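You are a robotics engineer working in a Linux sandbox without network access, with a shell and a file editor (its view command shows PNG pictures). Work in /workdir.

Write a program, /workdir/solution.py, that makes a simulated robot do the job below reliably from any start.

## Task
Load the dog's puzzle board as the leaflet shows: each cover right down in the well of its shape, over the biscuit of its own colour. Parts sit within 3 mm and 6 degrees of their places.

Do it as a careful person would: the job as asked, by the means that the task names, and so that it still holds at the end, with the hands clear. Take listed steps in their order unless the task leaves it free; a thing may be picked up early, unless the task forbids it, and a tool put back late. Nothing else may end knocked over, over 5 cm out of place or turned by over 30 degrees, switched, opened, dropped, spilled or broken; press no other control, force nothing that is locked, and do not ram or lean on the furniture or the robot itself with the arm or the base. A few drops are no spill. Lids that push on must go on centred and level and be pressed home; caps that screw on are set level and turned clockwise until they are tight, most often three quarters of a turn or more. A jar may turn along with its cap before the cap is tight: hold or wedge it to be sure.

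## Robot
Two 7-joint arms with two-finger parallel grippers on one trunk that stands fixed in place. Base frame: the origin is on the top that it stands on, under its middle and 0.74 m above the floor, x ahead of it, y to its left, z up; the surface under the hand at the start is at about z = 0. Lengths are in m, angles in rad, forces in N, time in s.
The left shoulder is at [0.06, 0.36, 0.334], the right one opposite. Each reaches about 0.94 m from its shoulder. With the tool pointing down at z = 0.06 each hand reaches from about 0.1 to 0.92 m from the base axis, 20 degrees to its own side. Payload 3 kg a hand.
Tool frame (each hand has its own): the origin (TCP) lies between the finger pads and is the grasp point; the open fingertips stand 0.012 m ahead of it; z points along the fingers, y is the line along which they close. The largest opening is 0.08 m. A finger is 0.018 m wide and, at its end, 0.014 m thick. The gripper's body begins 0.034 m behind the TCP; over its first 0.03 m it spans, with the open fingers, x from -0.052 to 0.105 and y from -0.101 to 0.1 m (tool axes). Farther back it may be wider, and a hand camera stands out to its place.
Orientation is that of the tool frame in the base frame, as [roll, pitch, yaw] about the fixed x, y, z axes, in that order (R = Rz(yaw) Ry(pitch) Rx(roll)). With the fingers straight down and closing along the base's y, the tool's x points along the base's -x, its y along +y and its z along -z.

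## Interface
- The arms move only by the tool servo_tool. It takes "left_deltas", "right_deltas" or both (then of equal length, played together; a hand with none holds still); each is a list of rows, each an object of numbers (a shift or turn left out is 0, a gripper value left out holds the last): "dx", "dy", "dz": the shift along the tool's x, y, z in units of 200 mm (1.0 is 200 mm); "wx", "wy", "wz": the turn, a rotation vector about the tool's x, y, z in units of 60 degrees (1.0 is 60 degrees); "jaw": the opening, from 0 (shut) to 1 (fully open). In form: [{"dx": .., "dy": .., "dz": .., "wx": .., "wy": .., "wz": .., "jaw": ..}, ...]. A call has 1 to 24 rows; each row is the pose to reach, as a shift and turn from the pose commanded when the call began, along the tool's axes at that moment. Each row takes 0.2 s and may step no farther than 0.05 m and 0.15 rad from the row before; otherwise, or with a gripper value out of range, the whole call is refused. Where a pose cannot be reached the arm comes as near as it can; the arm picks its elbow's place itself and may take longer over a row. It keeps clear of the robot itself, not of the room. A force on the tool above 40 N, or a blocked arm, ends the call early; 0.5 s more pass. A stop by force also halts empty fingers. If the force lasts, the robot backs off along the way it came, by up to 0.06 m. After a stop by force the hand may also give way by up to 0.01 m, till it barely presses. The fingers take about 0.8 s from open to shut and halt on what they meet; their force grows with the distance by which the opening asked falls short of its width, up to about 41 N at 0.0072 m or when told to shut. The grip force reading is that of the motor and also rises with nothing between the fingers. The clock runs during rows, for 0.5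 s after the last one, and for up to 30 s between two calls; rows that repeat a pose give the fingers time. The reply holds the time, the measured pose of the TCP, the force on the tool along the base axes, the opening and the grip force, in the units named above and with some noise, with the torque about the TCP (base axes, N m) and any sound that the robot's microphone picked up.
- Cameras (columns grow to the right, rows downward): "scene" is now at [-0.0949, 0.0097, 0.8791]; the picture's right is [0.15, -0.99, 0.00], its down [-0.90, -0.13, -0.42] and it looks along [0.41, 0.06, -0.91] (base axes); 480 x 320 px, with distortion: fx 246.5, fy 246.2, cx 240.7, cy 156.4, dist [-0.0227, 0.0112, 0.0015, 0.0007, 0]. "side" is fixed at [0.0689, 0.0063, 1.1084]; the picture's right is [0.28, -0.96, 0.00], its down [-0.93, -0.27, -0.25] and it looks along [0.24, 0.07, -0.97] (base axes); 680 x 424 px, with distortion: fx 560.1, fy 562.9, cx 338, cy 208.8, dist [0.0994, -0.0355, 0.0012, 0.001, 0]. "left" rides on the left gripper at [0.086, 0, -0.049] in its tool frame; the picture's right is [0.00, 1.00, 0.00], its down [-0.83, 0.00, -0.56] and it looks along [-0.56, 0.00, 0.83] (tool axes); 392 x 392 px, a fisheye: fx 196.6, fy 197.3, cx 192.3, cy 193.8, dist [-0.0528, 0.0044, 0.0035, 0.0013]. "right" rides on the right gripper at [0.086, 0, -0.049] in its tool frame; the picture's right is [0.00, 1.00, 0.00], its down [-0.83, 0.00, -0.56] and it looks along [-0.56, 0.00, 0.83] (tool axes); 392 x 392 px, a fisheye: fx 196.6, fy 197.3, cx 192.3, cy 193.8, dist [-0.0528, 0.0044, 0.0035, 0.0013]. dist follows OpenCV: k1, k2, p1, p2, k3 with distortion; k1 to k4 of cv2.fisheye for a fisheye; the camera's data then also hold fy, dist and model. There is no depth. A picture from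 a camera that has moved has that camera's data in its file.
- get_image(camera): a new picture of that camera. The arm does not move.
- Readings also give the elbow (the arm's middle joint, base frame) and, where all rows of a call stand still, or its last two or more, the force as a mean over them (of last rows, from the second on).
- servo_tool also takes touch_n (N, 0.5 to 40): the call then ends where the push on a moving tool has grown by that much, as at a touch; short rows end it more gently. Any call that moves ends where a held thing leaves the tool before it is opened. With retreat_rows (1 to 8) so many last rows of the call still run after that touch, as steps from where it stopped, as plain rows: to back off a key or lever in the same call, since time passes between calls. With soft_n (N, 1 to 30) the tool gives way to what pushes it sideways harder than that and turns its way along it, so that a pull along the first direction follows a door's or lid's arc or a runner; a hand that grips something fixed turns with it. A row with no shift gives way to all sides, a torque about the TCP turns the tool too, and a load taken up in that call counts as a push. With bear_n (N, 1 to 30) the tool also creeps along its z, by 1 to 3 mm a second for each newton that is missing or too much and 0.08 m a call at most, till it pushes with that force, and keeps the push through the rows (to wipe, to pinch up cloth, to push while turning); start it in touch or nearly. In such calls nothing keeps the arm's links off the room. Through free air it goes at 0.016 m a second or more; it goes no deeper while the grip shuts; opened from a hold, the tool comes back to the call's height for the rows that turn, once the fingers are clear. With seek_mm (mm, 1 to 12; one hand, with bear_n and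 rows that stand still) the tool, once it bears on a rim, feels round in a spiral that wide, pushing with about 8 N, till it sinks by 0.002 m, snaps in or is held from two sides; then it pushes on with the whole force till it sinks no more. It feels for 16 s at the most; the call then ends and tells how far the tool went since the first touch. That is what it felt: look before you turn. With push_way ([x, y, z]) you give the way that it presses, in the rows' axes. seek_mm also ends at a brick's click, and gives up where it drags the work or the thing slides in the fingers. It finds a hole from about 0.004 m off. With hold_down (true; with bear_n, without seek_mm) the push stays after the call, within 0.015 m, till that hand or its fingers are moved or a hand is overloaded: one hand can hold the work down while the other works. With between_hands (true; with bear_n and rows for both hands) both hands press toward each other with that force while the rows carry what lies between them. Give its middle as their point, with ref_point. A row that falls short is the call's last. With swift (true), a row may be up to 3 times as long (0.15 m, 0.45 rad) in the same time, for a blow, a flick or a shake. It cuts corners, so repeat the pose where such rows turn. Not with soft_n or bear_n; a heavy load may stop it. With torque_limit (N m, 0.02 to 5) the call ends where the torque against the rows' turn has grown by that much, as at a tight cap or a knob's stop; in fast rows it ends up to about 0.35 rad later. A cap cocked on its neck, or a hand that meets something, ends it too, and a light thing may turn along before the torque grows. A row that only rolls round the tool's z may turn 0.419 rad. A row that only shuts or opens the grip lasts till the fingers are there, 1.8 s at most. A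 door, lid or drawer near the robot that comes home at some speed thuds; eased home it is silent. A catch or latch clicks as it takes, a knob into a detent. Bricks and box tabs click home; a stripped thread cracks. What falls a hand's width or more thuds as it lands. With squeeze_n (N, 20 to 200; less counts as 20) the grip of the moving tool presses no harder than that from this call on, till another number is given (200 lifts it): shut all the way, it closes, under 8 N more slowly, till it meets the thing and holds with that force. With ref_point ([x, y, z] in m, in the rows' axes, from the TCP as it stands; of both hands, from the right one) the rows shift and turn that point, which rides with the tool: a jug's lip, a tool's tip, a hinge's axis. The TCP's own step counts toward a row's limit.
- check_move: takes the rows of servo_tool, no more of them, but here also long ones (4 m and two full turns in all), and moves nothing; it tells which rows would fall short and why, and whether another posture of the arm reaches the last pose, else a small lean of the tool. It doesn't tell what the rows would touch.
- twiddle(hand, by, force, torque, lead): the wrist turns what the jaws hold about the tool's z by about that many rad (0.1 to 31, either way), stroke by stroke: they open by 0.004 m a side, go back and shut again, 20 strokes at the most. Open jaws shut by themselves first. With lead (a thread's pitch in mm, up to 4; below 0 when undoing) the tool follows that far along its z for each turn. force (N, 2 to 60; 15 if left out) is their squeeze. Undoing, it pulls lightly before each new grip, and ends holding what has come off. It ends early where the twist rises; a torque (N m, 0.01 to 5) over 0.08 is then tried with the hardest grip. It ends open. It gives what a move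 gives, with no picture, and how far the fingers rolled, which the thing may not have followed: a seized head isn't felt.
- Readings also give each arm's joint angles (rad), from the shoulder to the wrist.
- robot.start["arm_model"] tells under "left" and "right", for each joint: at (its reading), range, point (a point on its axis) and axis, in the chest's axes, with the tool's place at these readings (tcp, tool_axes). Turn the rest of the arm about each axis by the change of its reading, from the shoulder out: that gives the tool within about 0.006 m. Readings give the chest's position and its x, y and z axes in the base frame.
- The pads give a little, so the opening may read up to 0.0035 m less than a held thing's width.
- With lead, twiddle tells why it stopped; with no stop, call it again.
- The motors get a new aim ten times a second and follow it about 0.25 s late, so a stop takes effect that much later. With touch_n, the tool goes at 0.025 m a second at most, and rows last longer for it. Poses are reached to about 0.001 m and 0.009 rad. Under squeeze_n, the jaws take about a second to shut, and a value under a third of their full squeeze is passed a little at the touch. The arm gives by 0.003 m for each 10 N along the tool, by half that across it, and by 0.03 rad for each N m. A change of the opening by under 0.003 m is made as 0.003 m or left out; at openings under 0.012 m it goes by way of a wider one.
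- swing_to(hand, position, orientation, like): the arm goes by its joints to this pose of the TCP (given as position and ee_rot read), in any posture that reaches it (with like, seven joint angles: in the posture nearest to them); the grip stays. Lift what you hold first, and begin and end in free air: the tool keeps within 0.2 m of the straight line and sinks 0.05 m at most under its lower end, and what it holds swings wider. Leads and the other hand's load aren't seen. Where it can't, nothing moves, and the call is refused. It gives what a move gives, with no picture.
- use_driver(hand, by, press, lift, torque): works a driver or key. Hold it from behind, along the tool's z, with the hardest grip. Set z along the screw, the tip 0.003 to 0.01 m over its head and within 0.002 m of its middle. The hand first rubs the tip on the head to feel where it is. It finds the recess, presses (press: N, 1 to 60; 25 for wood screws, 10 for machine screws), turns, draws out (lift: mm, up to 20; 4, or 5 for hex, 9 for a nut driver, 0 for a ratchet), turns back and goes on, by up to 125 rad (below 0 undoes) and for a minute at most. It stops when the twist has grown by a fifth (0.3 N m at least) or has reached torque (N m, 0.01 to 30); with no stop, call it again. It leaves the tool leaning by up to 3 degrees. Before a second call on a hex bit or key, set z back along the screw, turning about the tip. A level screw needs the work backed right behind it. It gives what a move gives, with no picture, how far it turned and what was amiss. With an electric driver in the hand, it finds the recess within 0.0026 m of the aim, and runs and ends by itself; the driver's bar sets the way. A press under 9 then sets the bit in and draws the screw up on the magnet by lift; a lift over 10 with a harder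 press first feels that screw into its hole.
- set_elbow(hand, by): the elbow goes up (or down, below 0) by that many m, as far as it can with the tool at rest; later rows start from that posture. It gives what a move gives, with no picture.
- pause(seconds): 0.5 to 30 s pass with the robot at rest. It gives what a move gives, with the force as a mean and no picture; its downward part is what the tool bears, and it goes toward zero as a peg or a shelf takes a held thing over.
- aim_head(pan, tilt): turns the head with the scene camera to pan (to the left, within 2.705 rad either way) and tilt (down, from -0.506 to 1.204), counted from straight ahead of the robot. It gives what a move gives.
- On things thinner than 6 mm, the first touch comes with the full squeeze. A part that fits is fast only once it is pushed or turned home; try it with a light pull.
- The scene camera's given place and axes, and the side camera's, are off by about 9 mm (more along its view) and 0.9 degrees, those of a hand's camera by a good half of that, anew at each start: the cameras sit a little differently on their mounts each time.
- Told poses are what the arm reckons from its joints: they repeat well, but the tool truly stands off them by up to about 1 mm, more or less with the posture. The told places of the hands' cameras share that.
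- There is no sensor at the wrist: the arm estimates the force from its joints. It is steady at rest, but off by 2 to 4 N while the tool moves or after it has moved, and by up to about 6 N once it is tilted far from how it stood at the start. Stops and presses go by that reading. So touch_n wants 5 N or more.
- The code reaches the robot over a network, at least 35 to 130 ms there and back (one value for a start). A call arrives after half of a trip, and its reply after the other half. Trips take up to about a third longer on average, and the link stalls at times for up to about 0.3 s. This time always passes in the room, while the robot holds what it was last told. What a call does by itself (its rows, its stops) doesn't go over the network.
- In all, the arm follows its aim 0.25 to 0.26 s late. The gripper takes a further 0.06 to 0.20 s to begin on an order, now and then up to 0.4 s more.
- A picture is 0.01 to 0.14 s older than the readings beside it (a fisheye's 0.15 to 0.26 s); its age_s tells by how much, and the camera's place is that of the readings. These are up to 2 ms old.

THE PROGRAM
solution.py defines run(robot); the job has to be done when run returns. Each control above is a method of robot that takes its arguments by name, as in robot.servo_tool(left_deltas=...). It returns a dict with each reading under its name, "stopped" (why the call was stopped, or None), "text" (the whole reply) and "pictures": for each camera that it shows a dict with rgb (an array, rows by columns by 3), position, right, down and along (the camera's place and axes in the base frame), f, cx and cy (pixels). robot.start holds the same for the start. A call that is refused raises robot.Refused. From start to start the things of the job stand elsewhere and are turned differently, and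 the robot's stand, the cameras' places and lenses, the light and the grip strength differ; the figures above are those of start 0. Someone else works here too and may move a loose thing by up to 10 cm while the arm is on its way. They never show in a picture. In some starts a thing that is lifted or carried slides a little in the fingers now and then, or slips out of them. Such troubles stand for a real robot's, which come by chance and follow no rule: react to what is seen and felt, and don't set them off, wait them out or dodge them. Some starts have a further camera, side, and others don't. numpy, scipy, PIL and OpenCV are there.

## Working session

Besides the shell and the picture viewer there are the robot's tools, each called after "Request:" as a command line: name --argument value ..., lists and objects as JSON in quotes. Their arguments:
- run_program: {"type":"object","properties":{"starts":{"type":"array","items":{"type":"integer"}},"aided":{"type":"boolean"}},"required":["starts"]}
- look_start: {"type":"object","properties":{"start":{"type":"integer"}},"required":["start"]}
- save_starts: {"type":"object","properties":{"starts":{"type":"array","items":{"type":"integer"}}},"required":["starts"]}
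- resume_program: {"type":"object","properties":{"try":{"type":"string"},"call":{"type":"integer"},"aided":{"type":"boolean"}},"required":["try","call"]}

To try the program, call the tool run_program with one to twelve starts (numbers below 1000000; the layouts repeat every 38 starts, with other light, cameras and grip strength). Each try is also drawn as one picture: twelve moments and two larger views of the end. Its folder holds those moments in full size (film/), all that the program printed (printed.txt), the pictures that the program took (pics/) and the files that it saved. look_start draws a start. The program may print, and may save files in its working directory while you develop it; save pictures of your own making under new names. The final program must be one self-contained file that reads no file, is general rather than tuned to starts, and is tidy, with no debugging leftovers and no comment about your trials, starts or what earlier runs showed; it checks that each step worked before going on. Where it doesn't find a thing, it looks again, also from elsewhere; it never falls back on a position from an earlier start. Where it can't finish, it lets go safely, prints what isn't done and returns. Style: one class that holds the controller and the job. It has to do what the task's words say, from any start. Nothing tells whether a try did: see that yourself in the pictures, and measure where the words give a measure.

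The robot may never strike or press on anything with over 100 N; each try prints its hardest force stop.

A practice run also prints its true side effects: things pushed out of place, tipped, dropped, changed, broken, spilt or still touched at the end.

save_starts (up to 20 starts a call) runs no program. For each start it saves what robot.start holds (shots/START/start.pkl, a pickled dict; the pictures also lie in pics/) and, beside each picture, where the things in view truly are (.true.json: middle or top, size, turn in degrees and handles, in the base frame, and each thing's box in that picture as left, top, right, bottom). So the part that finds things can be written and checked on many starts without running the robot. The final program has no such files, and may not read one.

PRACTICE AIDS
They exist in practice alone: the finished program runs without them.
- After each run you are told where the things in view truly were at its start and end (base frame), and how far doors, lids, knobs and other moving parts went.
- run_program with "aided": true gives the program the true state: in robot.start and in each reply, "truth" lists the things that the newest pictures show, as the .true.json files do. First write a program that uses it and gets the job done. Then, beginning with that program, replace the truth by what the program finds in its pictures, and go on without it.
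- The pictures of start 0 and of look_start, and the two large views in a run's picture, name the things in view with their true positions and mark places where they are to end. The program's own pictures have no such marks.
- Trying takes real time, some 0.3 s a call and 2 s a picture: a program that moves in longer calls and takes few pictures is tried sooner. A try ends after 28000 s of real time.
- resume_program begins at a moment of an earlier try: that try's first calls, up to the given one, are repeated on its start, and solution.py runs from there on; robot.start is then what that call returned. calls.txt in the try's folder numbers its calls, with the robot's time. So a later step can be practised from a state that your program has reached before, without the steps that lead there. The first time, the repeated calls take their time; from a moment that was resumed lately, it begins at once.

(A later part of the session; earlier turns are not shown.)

```bash
cd /workdir; ls; wc -l src/* dev/*.py; cat src/a_geom.py src/b_arm.py src/c_things.py
```

```text
dev
pics
runs
shots
solution.py
src
start0
v
   72 src/a_geom.py
   98 src/b_arm.py
  106 src/c_things.py
  263 src/e_job.py
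   19 src/f_look.py
  129 src/g_steps.py
   44 dev/base.py
   38 dev/cam.py
   35 dev/col.py
    4 dev/cv.py
   19 dev/g.py
    4 dev/ld.py
   21 dev/mast.py
   21 dev/ov.py
   12 dev/r1.py
   85 dev/r2.py
   34 dev/r3.py
   16 dev/room.py
    9 dev/t1.py
   14 dev/t2.py
   23 dev/t3.py
   16 dev/t4.py
   13 dev/top.py
   26 dev/truth.py
   71 dev/wrap.py
    7 dev/wrap_run.py
   21 dev/wrap_truth.py
 1220 total
"""Load the dog's puzzle board: five biscuits into their pockets, then five covers over them."""
from functools import cache
from itertools import product
from types import SimpleNamespace

import cv2
import numpy as np
from scipy.ndimage import gaussian_filter, map_coordinates
from scipy.optimize import least_squares
from scipy.spatial.transform import Rotation

HANDS = ("left", "right")
UP = np.array([0.0, 0.0, 1.0])
DOWN = np.diag([-1.0, 1.0, -1.0])


# ---------------------------------------------------------------- geometry

def turn(axis, angle):
    """Rotation matrices about axis 0, 1 or 2, one for each angle."""
    angle = np.asarray(angle, float)
    a, b = (axis + 1) % 3, (axis + 2) % 3
    out = np.zeros(angle.shape + (3, 3))
    out[..., axis, axis] = 1
    out[..., a, a] = out[..., b, b] = np.cos(angle)
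    out[..., b, a] = np.sin(angle)
    out[..., a, b] = -out[..., b, a]
    return out


def frame(position=(0, 0, 0), rotation=np.eye(3)):
    """Homogeneous transforms from positions and rotation matrices."""
    position = np.asarray(position, float)
    out = np.zeros(np.broadcast_shapes(position.shape[:-1], rotation.shape[:-2]) + (4, 4))
    out[..., :3, :3], out[..., :3, 3], out[..., 3, 3] = rotation, position, 1
    return out


def flat(x, y, yaw, z=0.0):
    """The frame of something that stands level."""
    return frame((x, y, z), turn(2, yaw))


def nudge(step):
    """The transform of a small shift and rotation vector."""
    return frame(step[:3], cv2.Rodrigues(np.array(step[3:6], float))[0])


def raised(pose, by):
    return frame(UP * by) @ pose


def apply(pose, points):
    return points @ np.swapaxes(pose[..., :3, :3], -1, -2) + pose[..., None, :3, 3]


def heading(pose):
    return np.arctan2(pose[1, 0], pose[0, 0])


def tilt(pose):
    return np.arccos(np.clip(pose[2, 2], -1, 1))


def wrap(angle, period=2 * np.pi):
    return (angle + period / 2) % period - period / 2


def unit(vectors):
    return vectors / (np.linalg.norm(vectors, axis=-1, keepdims=True) + 1e-12)


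# ---------------------------------------------------------------- the arms

# The right arm is described; the left one is its mirror image.
MIRROR = {"left": np.diag([1.0, -1.0, 1.0, 1.0]), "right": np.eye(4)}
SHOULDER = np.array([0.06, -0.36, 0.334])
UPPER_ARM, FOREARM = np.array([0.0825, 0, 0.316]), np.array([-0.0825, 0, 0.384])
WRIST, TOOL = np.array([-0.088, 0, 0]), np.array([0, 0, 0.207])
# Each joint: the axis it turns about, and the way from it to the next joint.
JOINTS = ((2, 0 * UP), (1, 0 * UP), (2, UPPER_ARM), (1, FOREARM), (2, 0 * UP), (1, WRIST), (2, TOOL))
PARKED = np.array([0, -0.35, 0, 1.75, 0, np.pi - 1.4, 0])

# Balls that enclose the links: link, middle (from the link's far end) and radius, in mm.
LINK_BALLS = np.array([
    (0, 0, 0, -170, 62), (0, 0, -10, -110, 64), (0, 0, -40, -50, 64), (0, 0, -70, 0, 62),
    (1, 0, 70, 0, 62), (1, 0, 40, 50, 64), (1, 0, 10, 110, 64), (1, 0, 0, 165, 62),
    (2, -82, 0, -100, 62), (2, -45, 30, -50, 60), (2, 0, 55, 0, 58),
    (3, 82, -55, -384, 58), (3, 45, -30, -334, 60), (3, 0, 0, -284, 62),
    (4, 0, 0, -225, 60), (4, 0, 40, -175, 52), (4, 0, 75, -120, 42), (4, 0, 85, -65, 42), (4, 0, 75, 0, 56),
    (5, 88, 0, 0, 56), (5, 44, 0, 0, 54), (5, 0, 0, -38, 50), (5, 0, 0, 15, 50),
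    (6, 0, 0, -140, 48), (6, -42, 42, -128, 32)])
LINK_RADII = LINK_BALLS[:, 4] / 1000
UPPER, LOWER = slice(0, 8), slice(17, None)
GRIPPER_BALLS = np.array(
    [(0, y, -50, 19) for y in range(-87, 88, 29)] + [(0, y, -82, 32) for y in range(-75, 76, 30)]
    + [(-42, y, z, 16) for y in (-9, 9) for z in (-55, -76)] + [(94, 0, -66, 19), (65, 0, -82, 20), (40, 0, -95, 20)])
FINGER_BALLS = np.array([(x, y, z, r) for x in (-3, 3) for y, z, r in
                         ((7, 5, 7.5), (8, -4, 8.5), (11, -15, 11), (13, -27, 14))])


def arm_shape(hand, angles):
    """The tool's pose and the middles of the link balls at these joint angles."""
    rotation, position, balls = np.eye(3), SHOULDER, []
    for index, (axis, way) in enumerate(JOINTS):
        rotation = rotation @ turn(axis, angles[..., index])
        position = position + rotation @ way
        balls.append(apply(frame(position, rotation), LINK_BALLS[LINK_BALLS[:, 0] == index, 1:4] / 1000))
    mirror = MIRROR[hand]
    return mirror @ frame(position, rotation) @ mirror, np.concatenate(balls, -2) @ mirror[:3, :3]


def hand_balls(opening):
    """Middles and radii of the balls round the gripper and its fingers, in the tool frame."""
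    finger = FINGER_BALLS + (0, 500 * opening, 0, 0)
    return np.vstack([GRIPPER_BALLS, finger, finger * (1, -1, 1, 1)]) / 1000


def postures(hand, pose, limits):
    """All joint angles that put the tool at this pose, over a fine sweep of the last joint."""
    pose = MIRROR[hand] @ pose @ MIRROR[hand]
    q7 = np.arange(*limits[6], 0.02)
    wrist = pose[:3, :3] @ turn(2, -q7)
    back = (SHOULDER - pose[:3, 3]) @ wrist + TOOL + WRIST
    upper, fore = np.linalg.norm(UPPER_ARM), np.linalg.norm(FOREARM)
    found = []
    with np.errstate(invalid="ignore"):
        bend = np.arccos(((back ** 2).sum(1) - upper ** 2 - fore ** 2) / (2 * upper * fore))
        q4 = bend + np.arccos(UPPER_ARM @ FOREARM / (upper * fore))
        seen = -FOREARM - turn(1, -q4) @ UPPER_ARM
        spread = np.arccos(seen[:, 2] / np.hypot(back[:, 0], back[:, 2]))
        for flip, over in product((1, -1), repeat=2):
            q6 = np.arctan2(-back[:, 0], back[:, 2]) + flip * spread
            way = np.einsum("nij,nj->ni", turn(1, q6), back)
            q5 = np.arctan2(seen[:, 1], seen[:, 0]) - np.arctan2(way[:, 1], way[:, 0])
            rest = wrist @ turn(1, -q6) @ turn(2, -q5) @ turn(1, -q4)
            q1 = np.arctan2(over * rest[:, 1, 2], over * rest[:, 0, 2])
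            q3 = np.arctan2(over * rest[:, 2, 1], -over * rest[:, 2, 0])
            found.append(np.c_[q1, over * np.arccos(rest[:, 2, 2]), q3, q4, wrap(q5), wrap(q6), q7])
        found = np.vstack(found)
        return found[((found > limits[:, 0]) & (found < limits[:, 1])).all(1)]


def strain(angles, limits):
    """How awkward postures are: twisted, or near the ends of the joints."""
    room = np.minimum(angles - limits[:, 0], limits[:, 1] - angles)
    return angles ** 2 @ (0.1, 0.05, 0.5, 0, 0.5, 0, 0.03) + 6 * (np.maximum(0.3 - room, 0) ** 2).sum(-1)


def block(pose, half_x, half_y, rounding, top, x=0.0, y=0.0, slope=0.0):
    """An obstacle: a prism on a rounded rectangle, set at x, y in the frame of pose; its y faces may slope in."""
    return (*(pose @ (x, y, 0, 1))[:2], heading(pose), half_x, half_y, rounding, top, slope)


def gap(middles, radii, blocks):
    """The least distance between balls and blocks."""
    x, y, yaw, half_x, half_y, rounding, top, slope = np.array(blocks).T
    dx, dy, z = middles[..., 0, None] - x, middles[..., 1, None] - y, middles[..., 2, None]
    along = abs(dx * np.cos(yaw) + dy * np.sin(yaw)) - half_x
    across = (abs(dy * np.cos(yaw) - dx * np.sin(yaw)) - half_y + slope * np.minimum(z, top)) / np.hypot(1, slope)
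    beside = np.sqrt(np.maximum(along, 0) ** 2 + np.maximum(across, 0) ** 2) - rounding
    return (np.sqrt((np.maximum(beside, 0) ** 2 + np.maximum(z - top, 0) ** 2).min(-1)) - radii).min(-1)


def ball_gap(middles, radii, others, other_radii):
    """The least distance between two sets of balls."""
    apart = np.linalg.norm(middles[..., :, None, :] - others[..., None, :, :], axis=-1)
    return (apart - radii[:, None] - other_radii).min((-1, -2))


# ---------------------------------------------------------------- the things

BOARD_HALF, BOARD_TOP = (0.16, 0.11), 0.026
WELL_FLOOR, POCKET_FLOOR, POCKET_RADIUS = 0.016, 0.008, 0.0212
COVER_TOP, KNOB_TOP, KNOB_RADIUS = 0.027, 0.055, 0.011
BISCUIT_HALF, BISCUIT_TOP = (0.018, 0.009), 0.015
ROUND = 36
# In the leaflet's order: the well's place on the board, its sides, its inner radius and its cover's.
WELLS = {"black": (0.102, 0.05, 6, 0.0277, 0.02685), "red": (0.0, 0.05, 4, 0.0269, 0.026),
         "green": (-0.102, 0.05, ROUND, 0.0288, 0.0283), "white": (0.06, -0.052, 5, 0.0279, 0.0267),
         "yellow": (-0.06, -0.062, 3, 0.0259, 0.025)}
CARTON_HALF, CARTON_TOP = (0.165, 0.1), 0.09
LEAFLET_HALF, LEAFLET_TOP, LEAFLET_LEAN = 0.21, 0.265, 0.53


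def polygon(sides, inner, z=0.0, x=0.0, y=0.0):
    """The corners of a regular polygon with one side facing -y, counter-clockwise."""
    angles = (np.arange(sides) + 0.5) * 2 * np.pi / sides - np.pi / 2
    outer = inner / np.cos(np.pi / sides)
    return np.c_[x + outer * np.cos(angles), y + outer * np.sin(angles), np.full(sides, z)]


def rectangle(half_x, half_y, z=0.0):
    return np.array([(half_x, -half_y, z), (half_x, half_y, z), (-half_x, half_y, z), (-half_x, -half_y, z)])


def along_edges(corners, spacing, inset=0.0):
    """Evenly spaced points on a closed line, and its direction at each."""
    ways = np.roll(corners, -1, 0) - corners
    lengths = np.linalg.norm(ways, axis=1)
    ends = np.cumsum(lengths)
    count = max(4, int(ends[-1] / spacing))
    places = (np.arange(count) + 0.5) * ends[-1] / count
    edge = np.searchsorted(ends, places)
    left = ends[edge] - places
    points = corners[edge] + ways[edge] * (1 - left / lengths[edge])[:, None]
    keep = (np.minimum(left, lengths[edge] - left) >= inset) | (lengths[edge] < 4 * inset)
    return points[keep], unit(ways[edge])[keep]


def new_part(colour, kind):
    """A biscuit or cover: its shape as convex solids, its place on the board, and its pose once seen."""
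    x, y, sides, _, inner = WELLS[colour]
    if kind == "cover":
        foot = polygon(sides, inner)
        solids = [np.vstack([foot, polygon(sides, inner, 0.024), polygon(sides, inner - 0.003, COVER_TOP)]),
                  np.vstack([polygon(20, 0.007, z) for z in (COVER_TOP, 0.041)]),
                  np.vstack([polygon(20, KNOB_RADIUS, z) for z in (0.041, KNOB_TOP)])]
    else:
        foot, sides = rectangle(*BISCUIT_HALF), 2
        plans = [rectangle(0.013, 0.005)] + [polygon(12, 0.005, 0, *lobe[:2]) for lobe in rectangle(0.013, 0.004)]
        solids = [np.vstack([plan, plan + UP * BISCUIT_TOP]) for plan in plans]
    return SimpleNamespace(name=f"{colour} {kind}", colour=colour, cover=kind == "cover", sides=sides, foot=foot,
                           solids=solids, seat=flat(x, y, 0, WELL_FLOOR if kind == "cover" else POCKET_FLOOR),
                           pose=None, bad_grips=set())


def nearest_turn(part, pose, like):
    """Of the poses in which the part looks the same, the one that is turned most like another."""
    off = heading(np.linalg.inv(pose) @ like)
    return pose @ flat(0, 0, off if part.sides == ROUND else off - wrap(off, 2 * np.pi / part.sides))


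def part_blocks(part):
    corners = apply(part.pose, np.vstack(part.solids))
    top = corners[:, 2].max()
    if tilt(part.pose) > 0.3:
        middle = corners.mean(0)
        return [block(frame(middle), 0, 0, np.linalg.norm((corners - middle)[:, :2], axis=1).max(), top)]
    if not part.cover:
        return [block(part.pose, *BISCUIT_HALF, 0, top)]
    outer = np.linalg.norm(part.foot[0])
    return [block(part.pose, 0, 0, outer, top - KNOB_TOP + COVER_TOP), block(part.pose, 0, 0, KNOB_RADIUS, top)]


def room_blocks(leaflet, toys, leads):
    """The leaning leaflet, both cartons, and the walls that stand behind and beside the cartons."""
    return [block(leaflet, LEAFLET_HALF, 0.2, 0, LEAFLET_TOP, y=0.2, slope=LEAFLET_LEAN),
            block(toys, *CARTON_HALF, 0, CARTON_TOP), block(leads, *CARTON_HALF, 0, CARTON_TOP),
            block(frame(), 0.5, 2, 0, 2, x=toys[0, 3] + 0.64), block(frame(), 2, 0.5, 0, 2, y=toys[1, 3] + 0.735)]


@cache
def grips(cover):
    """Ways to hold a part, the plainest first: the tool's pose in the part's frame and the width held."""
    found = []

    def add(cost, yaw, lean, shift, z, width, fits):
        pose = flat(0, 0, np.radians(yaw)) @ frame((shift, 0, z), turn(1, lean) @ DOWN)
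        found.append(SimpleNamespace(cost=cost, pose=pose, width=width, fits=fits, number=len(found)))

    if cover:
        for yaw, lean in product(range(0, 360, 20), np.radians([0, 15, -15, 30, -30, 42])):
            add(3 * abs(lean), yaw, lean, 0.002 * np.sin(lean), 0.05, 2 * KNOB_RADIUS, True)
    else:
        for yaw in (0, 180):
            add(0, yaw, 0, 0, 0.021, 2 * BISCUIT_HALF[1], True)
        for yaw, skew, lean, shift in product(range(0, 360, 90), (0, 12, -12, 24, -24), np.radians([0, 15, -15, 30, -34, 40, 50]),
                                              (0, 0.005, -0.005, 0.01, -0.01)):
            by_ends = yaw % 180 > 0
            z = 0.003 + 0.012 * np.cos(lean) + 0.009 * abs(np.sin(lean))
            cost = 1 + 0.3 * by_ends + abs(skew) / 25 + 1.5 * abs(lean) + (220 if by_ends else 100) * abs(shift)
            add(cost, yaw + skew, lean, shift, z, 2 * BISCUIT_HALF[not by_ends], False)
    return sorted(found, key=lambda grip: grip.cost)
```

```bash
cd /workdir; cat src/e_job.py src/f_look.py src/g_steps.py
```

```text
# ---------------------------------------------------------------- the job

# What the robot keeps its hands away from: the foot of each arm, and the mast that bears the head.
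BODY = [block(frame(), 0.03, 0, 0.104, 0.25, 0.03, y) for y in (0.36, -0.36)] + [
    block(frame(), 0, 0, 0.055, 0.06), block(frame(), 0.09, 0.026, 0, 0.108, -0.018),
    block(frame(), 0.055, 0, 0.04, 1.0, -0.06)]
PARKED_LINKS = {hand: arm_shape(hand, PARKED)[1] for hand in HANDS}
CAMERA = frame((0.086, 0, -0.049), turn(1, -0.593))
FULL_OPENING = 0.08
HOVER = 0.05
JAW_PLAY = 0.02
EASY = 3.0
SQUEEZE = 30


class PuzzleLoader:
    """Finds the board and its parts, and loads the parts one by one."""

    def __init__(self, robot):
        self.robot = robot
        self.state = robot.start
        self.limits = np.array(robot.start["arm_model"]["right"]["range"]) + (0.03, -0.03)
        self.aim = {hand: self.tool(hand) for hand in HANDS}
        self.mounts = {camera: np.zeros(6) for camera in HANDS + ("scene",)}
        self.parts = [new_part(colour, kind) for kind in ("biscuit", "cover") for colour in WELLS]
        self.board = None
        self.room = []
        self.held = None
        self.chance = np.random.default_rng(0)

    # ------------------------------------------------------------ readings and plain moves

    def tool(self, hand):
        return frame(self.state[hand + "_position"], Rotation.from_euler("xyz", self.state[hand + "_ee_rot"]).as_matrix())

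    def angles(self, hand):
        return np.array(self.state[hand + "_joint angles"])

    def opening(self, hand):
        return self.state[hand + "_opening"]

    def rows(self, hand, pose, step):
        """Rows for a straight move from the commanded pose."""
        change = np.linalg.inv(self.aim[hand]) @ pose
        shift, spin = change[:3, 3], Rotation.from_matrix(change[:3, :3]).as_rotvec()
        count = int(np.clip(np.ceil(max(np.linalg.norm(shift) / step, np.linalg.norm(spin) / 0.12)), 1, 24))
        whole = np.r_[shift / 0.2, spin / (np.pi / 3)]
        return [dict(zip(("dx", "dy", "dz", "wx", "wy", "wz"), (whole * row / count).tolist()))
                for row in range(1, count + 1)]

    def move(self, hand, pose, step=0.02, **options):
        """Go straight to a pose; tell whether the move ran to its end."""
        self.state = self.robot.servo_tool(**{hand + "_deltas": self.rows(hand, pose, step)}, **options)
        self.aim[hand] = self.tool(hand) if self.state["stopped"] else pose
        self.check_hold()
        return not self.state["stopped"]

    def can_move(self, hand, pose):
        return "fall short" not in self.robot.check_move(**{hand + "_deltas": self.rows(hand, pose, 0.02)})["text"]

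    def swing(self, hand, angles):
        pose = arm_shape(hand, angles)[0]
        self.state = self.robot.swing_to(hand=hand, position=pose[:3, 3].tolist(), like=angles.tolist(),
                                         orientation=Rotation.from_matrix(pose[:3, :3]).as_euler("xyz").tolist())
        self.aim[hand] = self.tool(hand) if self.state["stopped"] else pose
        self.check_hold()
        if self.state["stopped"]:
            raise RuntimeError(f"the {hand} arm was stopped: {self.state['stopped']}")

    def set_jaws(self, hand, opening, **options):
        self.state = self.robot.servo_tool(**{hand + "_deltas": [{"jaw": min(1.0, opening / FULL_OPENING)}]}, **options)

    def check_hold(self):
        held = self.held
        if held and self.opening(held.hand) < 0.008:
            self.held, held.part.pose = None, None
            raise RuntimeError(f"the {held.part.name} slipped out of the fingers")

    # ------------------------------------------------------------ planning

    def obstacles(self, *without):
        seen = [part for part in self.parts if part.pose is not None and not any(part is one for one in without)]
        return self.room + [block(self.board, *BOARD_HALF, 0, BOARD_TOP)] + [b for part in seen for b in part_blocks(part)]

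    def hand_room(self, tools, balls, blocks):
        """What is left between the hand, at these poses, and everything that stands still."""
        middles, radii = apply(tools, balls[:, :3]), balls[:, 3]
        padded = radii + np.where(radii > 0.015, 0.005, 0.002)
        return np.minimum.reduce([gap(middles, padded, blocks), gap(middles, radii, BODY), (middles[..., 2] - radii).min(-1)])

    def arm_room(self, hand, angles, balls, blocks):
        """What is left between the whole arm, in these postures, and the room and the robot itself."""
        tools, links = arm_shape(hand, angles)
        other = HANDS[hand == "left"]
        lower = np.concatenate([links[..., LOWER, :], apply(tools, balls[:len(GRIPPER_BALLS), :3])], -2)
        lower_radii = np.r_[LINK_RADII[LOWER], balls[:len(GRIPPER_BALLS), 3]]
        free = links[..., UPPER.stop:, :], LINK_RADII[UPPER.stop:]
        return np.minimum.reduce([
            self.hand_room(tools, balls, blocks), gap(*free, blocks) - 0.015, gap(*free, BODY),
            (free[0][..., 2] - free[1]).min(-1) - 0.015,
            ball_gap(lower, lower_radii, links[..., UPPER, :], LINK_RADII[UPPER]) - 0.045,
            ball_gap(*free, PARKED_LINKS[other], LINK_RADII) - 0.045])

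    def posture(self, hand, pose, balls, blocks, near=None, budget=np.inf):
        """The best clear posture for a pose, and its cost; None if there is none."""
        options = postures(hand, pose, self.limits)
        cost = strain(options, self.limits)
        if near is not None:
            cost = cost + 3 * ((options - near) ** 2).sum(1)
        order = np.argsort(cost)[:np.count_nonzero(cost < budget)]
        for batch in (order[:1], order[1:250:6]):
            clear = batch[self.arm_room(hand, options[batch], balls, blocks) > 0] if len(batch) else batch
            if len(clear):
                return SimpleNamespace(angles=options[clear[0]], cost=cost[clear[0]])
        return None

    def approach(self, hand, pose, balls, blocks, budget):
        """The posture from which the hand can go straight down to a pose; None if there is none within the budget."""
        low = self.posture(hand, pose, balls, blocks, budget=budget)
        high = low and self.posture(hand, raised(pose, HOVER), balls, blocks, near=low.angles, budget=budget)
        return high and SimpleNamespace(angles=high.angles, cost=max(low.cost, high.cost))

    def seats(self, part):
        """The poses in which a part sits rightly on the board."""
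        count = 6 if part.sides == ROUND else part.sides
        return np.array([self.board @ part.seat @ flat(0, 0, 2 * np.pi * k / count) for k in range(count)])

    def plan(self, part, source, targets, blocks, final, budget=20.0):
        """The cheapest hand, grip and target with which to take a part from source to one of the targets."""
        best, gripper = None, GRIPPER_BALLS / 1000
        ways = 1.5 * np.linalg.norm((targets - source)[:, :2, 3], axis=1)
        for grip in grips(part.cover):
            if grip.cost + ways.min() > budget or (final and not grip.fits):
                break
            balls = hand_balls(grip.width + JAW_PLAY)
            if self.hand_room(source @ grip.pose, balls, blocks) < 0:
                continue
            free = self.hand_room(targets @ grip.pose, gripper, blocks) > 0
            for hand in HANDS:
                if not free.any() or (hand, grip.number) in part.bad_grips:
                    continue
                start = self.approach(hand, source @ grip.pose, balls, blocks, budget - grip.cost - ways.min())
                for target, way in zip(targets[free], ways[free]) if start else ():
                    cost = grip.cost + start.cost + way
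                    end = self.approach(hand, target @ grip.pose, gripper, blocks, budget - cost)
                    if end and (cost := cost + end.cost + 0.15 * np.linalg.norm(start.angles - end.angles)) < budget:
                        budget = cost - 0.3
                        best = SimpleNamespace(cost=cost, part=part, hand=hand, grip=grip, start=start.angles,
                                               end=end.angles, target=target, final=final)
        return best

    def plan_detour(self, part, blocks, handy, away_from=()):
        """A plan that sets a part down on a free spot; if handy, on one from where it goes into its well with ease."""
        spots = np.array(list(product(np.arange(0.15, 0.6, 0.02), np.arange(-0.54, 0.55, 0.02), [0.0])))
        spots = spots[gap(spots[:, None], 0.11, BODY + list(away_from)) > 0]
        room = gap(spots[:, None], np.linalg.norm(part.foot[0]), blocks)
        cost = np.linalg.norm(spots - part.pose[:3, 3], axis=1) - 4 * np.minimum(room, 0.06)
        tried, targets = [], []
        for spot in spots[[index for index in np.argsort(cost) if room[index] > 0.02]]:
            if len(targets) < (32 if handy else 64) and all(np.linalg.norm(spot - old) > 0.07 for old in tried):
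                tried.append(spot)
                for yaw in heading(part.pose) + np.radians([0, 45, 90, 135]):
                    if not handy or self.plan(part, flat(*spot[:2], yaw), self.seats(part), blocks, True, EASY):
                        targets += [flat(*spot[:2], yaw), flat(*spot[:2], yaw + np.pi)]
        return self.plan(part, part.pose, np.array(targets), blocks, False) if targets else None

    def plan_load(self, part, blocks):
        """Straight into the well where that is easy, else by way of a better grip."""
        best = self.plan(part, part.pose, self.seats(part), blocks, True, 8.0)
        for handy, bother in ((True, 1.0), (False, 3.0)):
            if best and best.cost < EASY + bother:
                break
            detour = self.plan_detour(part, blocks, handy)
            if detour and (not best or detour.cost + bother < best.cost):
                best, detour.cost = detour, detour.cost + bother
        return best

    def next_plan(self, part):
        """What to do next to get a part into its well: move it, or first move a part that hems it in."""
        plan = self.plan_load(part, self.obstacles(part))
        if plan and plan.cost < 8:
            return plan
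        loose = [other for other in self.parts if other is not part and other.pose is not None
                 and not self.in_place(other) and np.linalg.norm((other.pose - part.pose)[:2, 3]) < 0.2]
        ideal = self.plan_load(part, self.obstacles(part, *loose))
        if ideal and (not plan or ideal.cost < plan.cost - 2):
            balls = hand_balls(ideal.grip.width + JAW_PLAY)
            for other in loose:
                if self.hand_room(part.pose @ ideal.grip.pose, balls, part_blocks(other)) < 0:
                    clearing = self.plan_detour(other, self.obstacles(other), False, [block(part.pose, 0, 0, 0.07, 1)])
                    if clearing:
                        return clearing
        if not plan:
            raise RuntimeError(f"no grip reaches the {part.name}")
        return plan

    def in_place(self, part):
        if part.pose is None:
            return False
        off = np.linalg.inv(self.board @ part.seat) @ part.pose
        return np.linalg.norm(off[:3, 3]) < 0.0028 and tilt(off) < 0.09 and abs(wrap(heading(off), 2 * np.pi / part.sides)) < 0.095

    def route(self, hand, goal, balls, blocks):
        """Postures that lead to the goal by clear swings."""
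        start = self.angles(hand)
        stops = [start, goal, PARKED]
        for angles, rise in product((start, (start + goal) / 2, goal), (0.02, 0.045, 0.09, 0.16)):
            higher = self.posture(hand, raised(arm_shape(hand, angles)[0], rise), balls, blocks, near=angles)
            stops += [higher.angles] if higher else []
        mixed = self.chance.dirichlet(np.ones(3), 30) @ stops[:3] + self.chance.normal(0, 0.3, (30, 7))
        stops = np.vstack([stops, np.clip(mixed, *self.limits.T)])
        margin = np.minimum(self.arm_room(hand, stops[:2], balls, blocks).min() - 0.002, 0.008)
        length = np.linalg.norm(stops[:, None] - stops, axis=-1)
        length += 0.1 * (length > 0)
        height = arm_shape(hand, stops)[0][:, 2, 3]

        @cache
        def clear(a, b):
            way = np.linspace(stops[a], stops[b], 2 + int(length[a, b] / 0.04))
            return a == b or self.arm_room(hand, way, balls, blocks).min() > margin

        def cost(pair):
            a, b = pair
            return length[0, a] + length[a, b] + length[b, 1] + 5 * max(height[a], height[b], *height[:2])

        for a, b in sorted(product(range(len(stops)), repeat=2), key=cost):
            if clear(0, a) and clear(b, 1) and clear(a, b):
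                return stops[[index for index in dict.fromkeys((0, a, b, 1)) if index > 1] + [1]]
        raise RuntimeError(f"the {hand} arm has no clear way")

    # ------------------------------------------------------------ planned moves

    def travel(self, hand, goal):
        """Swing to a posture, clear of everything, with the other arm out of the way."""
        if goal is not PARKED:
            self.park(HANDS[hand == "left"])
        balls, part = hand_balls(self.opening(hand)), self.held and self.held.part
        if part:
            foot = apply(self.held.pose, along_edges(part.foot, 0.012)[0])
            balls = np.vstack([balls, np.c_[foot, np.full(len(foot), 0.002)]])
        here = self.angles(hand)
        for stop in self.route(hand, goal, balls, self.obstacles(part)):
            count = int(np.ceil((abs(stop - here) * (1, 1, 1, 1, 1, 1, 0.3)).max()))
            for angles in np.linspace(here, stop, count + 1)[1:]:
                self.swing(hand, angles)
            here = stop

    def park(self, hand):
        if np.linalg.norm(self.tool(hand) - arm_shape(hand, PARKED)[0]) > 0.05:
            self.travel(hand, PARKED)

    def point_camera(self, hand, point, height, yaws):
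        """Bring a hand's camera to look at a point from above, at the first of these yaws that can be had."""
        balls, blocks = hand_balls(self.opening(hand)), self.obstacles()
        for rise, lean, yaw in product((0, 0.06), (0, 0.4), yaws):
            rotation = turn(2, yaw) @ turn(1, lean) @ DOWN
            pose = frame(point + UP * rise - rotation[:, 2] * height, rotation)
            found = self.hand_room(pose, balls, blocks) > 0.015 and self.posture(hand, pose, balls, blocks, budget=1.5)
            if found:
                self.travel(hand, found.angles)
                return True
        return False

    # ------------------------------------------------------------ looking

    def photo(self, camera):
        self.state = self.robot.pause(seconds=0.5)
        return self.robot.get_image(camera=camera)

    def clear_view(self):
        """Lift both arms out of the head camera's way."""
        for hand in HANDS:
            self.move(hand, raised(self.aim[hand], 0.06), step=0.03)
            self.swing(hand, PARKED)

    def calibrate(self, hand):
        middle = self.board[:3, 3] + UP * BOARD_TOP
        facing = 0.0
        for height, yaw in ((0.17, 0.0), (0.1, 0.9), (0.1, -0.9)):
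            if self.point_camera(hand, middle, height, facing + yaw + np.array([0, 0.3, -0.3, np.pi, 1.6, -1.6])):
                self.photo(hand)

    # ------------------------------------------------------------ taking and putting

    def rise(self, hand):
        """Go straight up, out from among the things."""
        self.move(hand, raised(self.aim[hand], HOVER))

    def descend(self, hand, pose, force):
        """Go down to a pose until something is felt; give the height that is left."""
        self.move(hand, pose, step=0.005, touch_n=force)
        return self.tool(hand)[2, 3] - pose[2, 3]

    def take(self, plan):
        """Look at the part from close by, grip it and lift it. False if it lies otherwise than planned."""
        part, hand, grip = plan.part, plan.hand, plan.grip
        self.set_jaws(hand, grip.width + JAW_PLAY)
        self.travel(hand, plan.start)
        planned = part.pose
        self.inspect(hand, part)
        if part.pose is None:
            raise RuntimeError(f"the {part.name} is no longer where it was")
        part.pose = nearest_turn(part, part.pose, planned)
        change = np.linalg.inv(planned) @ part.pose
        pose = part.pose @ grip.pose if not part.cover else frame((part.pose - planned)[:3, 3]) @ planned @ grip.pose
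        if (np.linalg.norm(change[:3, 3]) > 0.008 or abs(heading(change)) > 0.2 or tilt(change) > 0.2
                or self.hand_room(pose, hand_balls(self.opening(hand)), self.obstacles(part)) < -0.0015):
            return False
        self.move(hand, raised(pose, HOVER - 0.015))
        if not self.can_move(hand, pose):
            part.bad_grips.add((hand, grip.number))
            raise RuntimeError(f"the {hand} arm can't get down to the {part.name}")
        if self.descend(hand, pose, 10) > 0.003:
            raise RuntimeError(f"the {hand} hand met something above the {part.name}")
        self.set_jaws(hand, 0, squeeze_n=SQUEEZE)
        if abs(self.opening(hand) + 0.001 - grip.width) > 0.004:
            self.set_jaws(hand, min(grip.width + JAW_PLAY, self.opening(hand) + 0.02))
            raise RuntimeError(f"the fingers didn't close on the {part.name}")
        inside = np.linalg.inv(self.tool(hand)) @ part.pose
        inside[1, 3] = 0
        if not part.cover:
            inside = inside @ flat(0, 0, wrap(np.arctan2(-inside[1, 0], inside[1, 1]), np.pi / 2))
        self.held = SimpleNamespace(hand=hand, part=part, pose=inside, origin=part.pose, start=plan.start)
        self.rise(hand)
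        return True

    def release(self, play):
        held, self.held = self.held, None
        held.part.pose = self.tool(held.hand) @ held.pose
        self.set_jaws(held.hand, self.opening(held.hand) + play)
        self.rise(held.hand)

    def set_down(self, target):
        """Stand the held part on the bench, below where it hangs."""
        hand = self.held.hand
        pose = self.aim[hand].copy()
        pose[2, 3] += target[2, 3] - (pose @ self.held.pose)[2, 3] - 0.002
        self.descend(hand, pose, 6)
        self.release(JAW_PLAY)

    def insert(self):
        """Line the held part up with its well, and lower it until it sits on the floor."""
        hand, part = self.held.hand, self.held.part
        for attempt in range(4):
            self.sight(hand)
            seat = nearest_turn(part, self.board @ part.seat, self.tool(hand) @ self.held.pose)
            pose = seat @ np.linalg.inv(self.held.pose)
            if np.linalg.norm((pose - self.tool(hand))[:2, 3]) > 0.02:
                raise RuntimeError("the board has been moved")
            self.move(hand, raised(pose, 0.024))
            left = self.descend(hand, raised(pose, -0.003), 6) - 0.003
            if left > 0.004 and attempt > 0:
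                self.move(hand, self.aim[hand], bear_n=6, seek_mm=3)
                left = self.tool(hand)[2, 3] - pose[2, 3]
            if left < 0.004:
                self.release(JAW_PLAY if part.cover else 0.005)
                return
            self.move(hand, raised(pose, HOVER - 0.01))
        raise RuntimeError(f"the {part.name} doesn't go into its well")

    def put(self, plan):
        self.travel(plan.hand, plan.end)
        if plan.final:
            self.insert()
        else:
            self.set_down(plan.target)
        self.inspect(plan.hand, plan.part)

    def let_go(self):
        """Put back what is still held, and lift both hands clear."""
        if self.held:
            try:
                self.travel(self.held.hand, self.held.start)
            except (RuntimeError, self.robot.Refused) as trouble:
                print(trouble)
        if self.held:
            self.set_down(self.held.origin)
        for hand in HANDS:
            if self.tool(hand)[2, 3] < 0.065:
                self.rise(hand)

    # ------------------------------------------------------------ the whole job

    def load(self, part):
        """Work on one part until it is seen to be in its place."""
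        for _ in range(14):
            try:
                self.let_go()
                if part.pose is None:
                    self.search([part])
                if self.in_place(part):
                    return
                plan = self.next_plan(part)
                if self.take(plan):
                    self.put(plan)
            except (RuntimeError, self.robot.Refused) as trouble:
                print(trouble)

    def work(self):
        self.survey()
        for part in self.parts:
            self.load(part)
        self.let_go()
        for hand in HANDS:
            self.park(hand)
        left = [part.name for part in self.parts if not self.in_place(part)]
        print("Not in place: " + ", ".join(left) if left else "The board is loaded.")


def run(robot):
    PuzzleLoader(robot).work()
```

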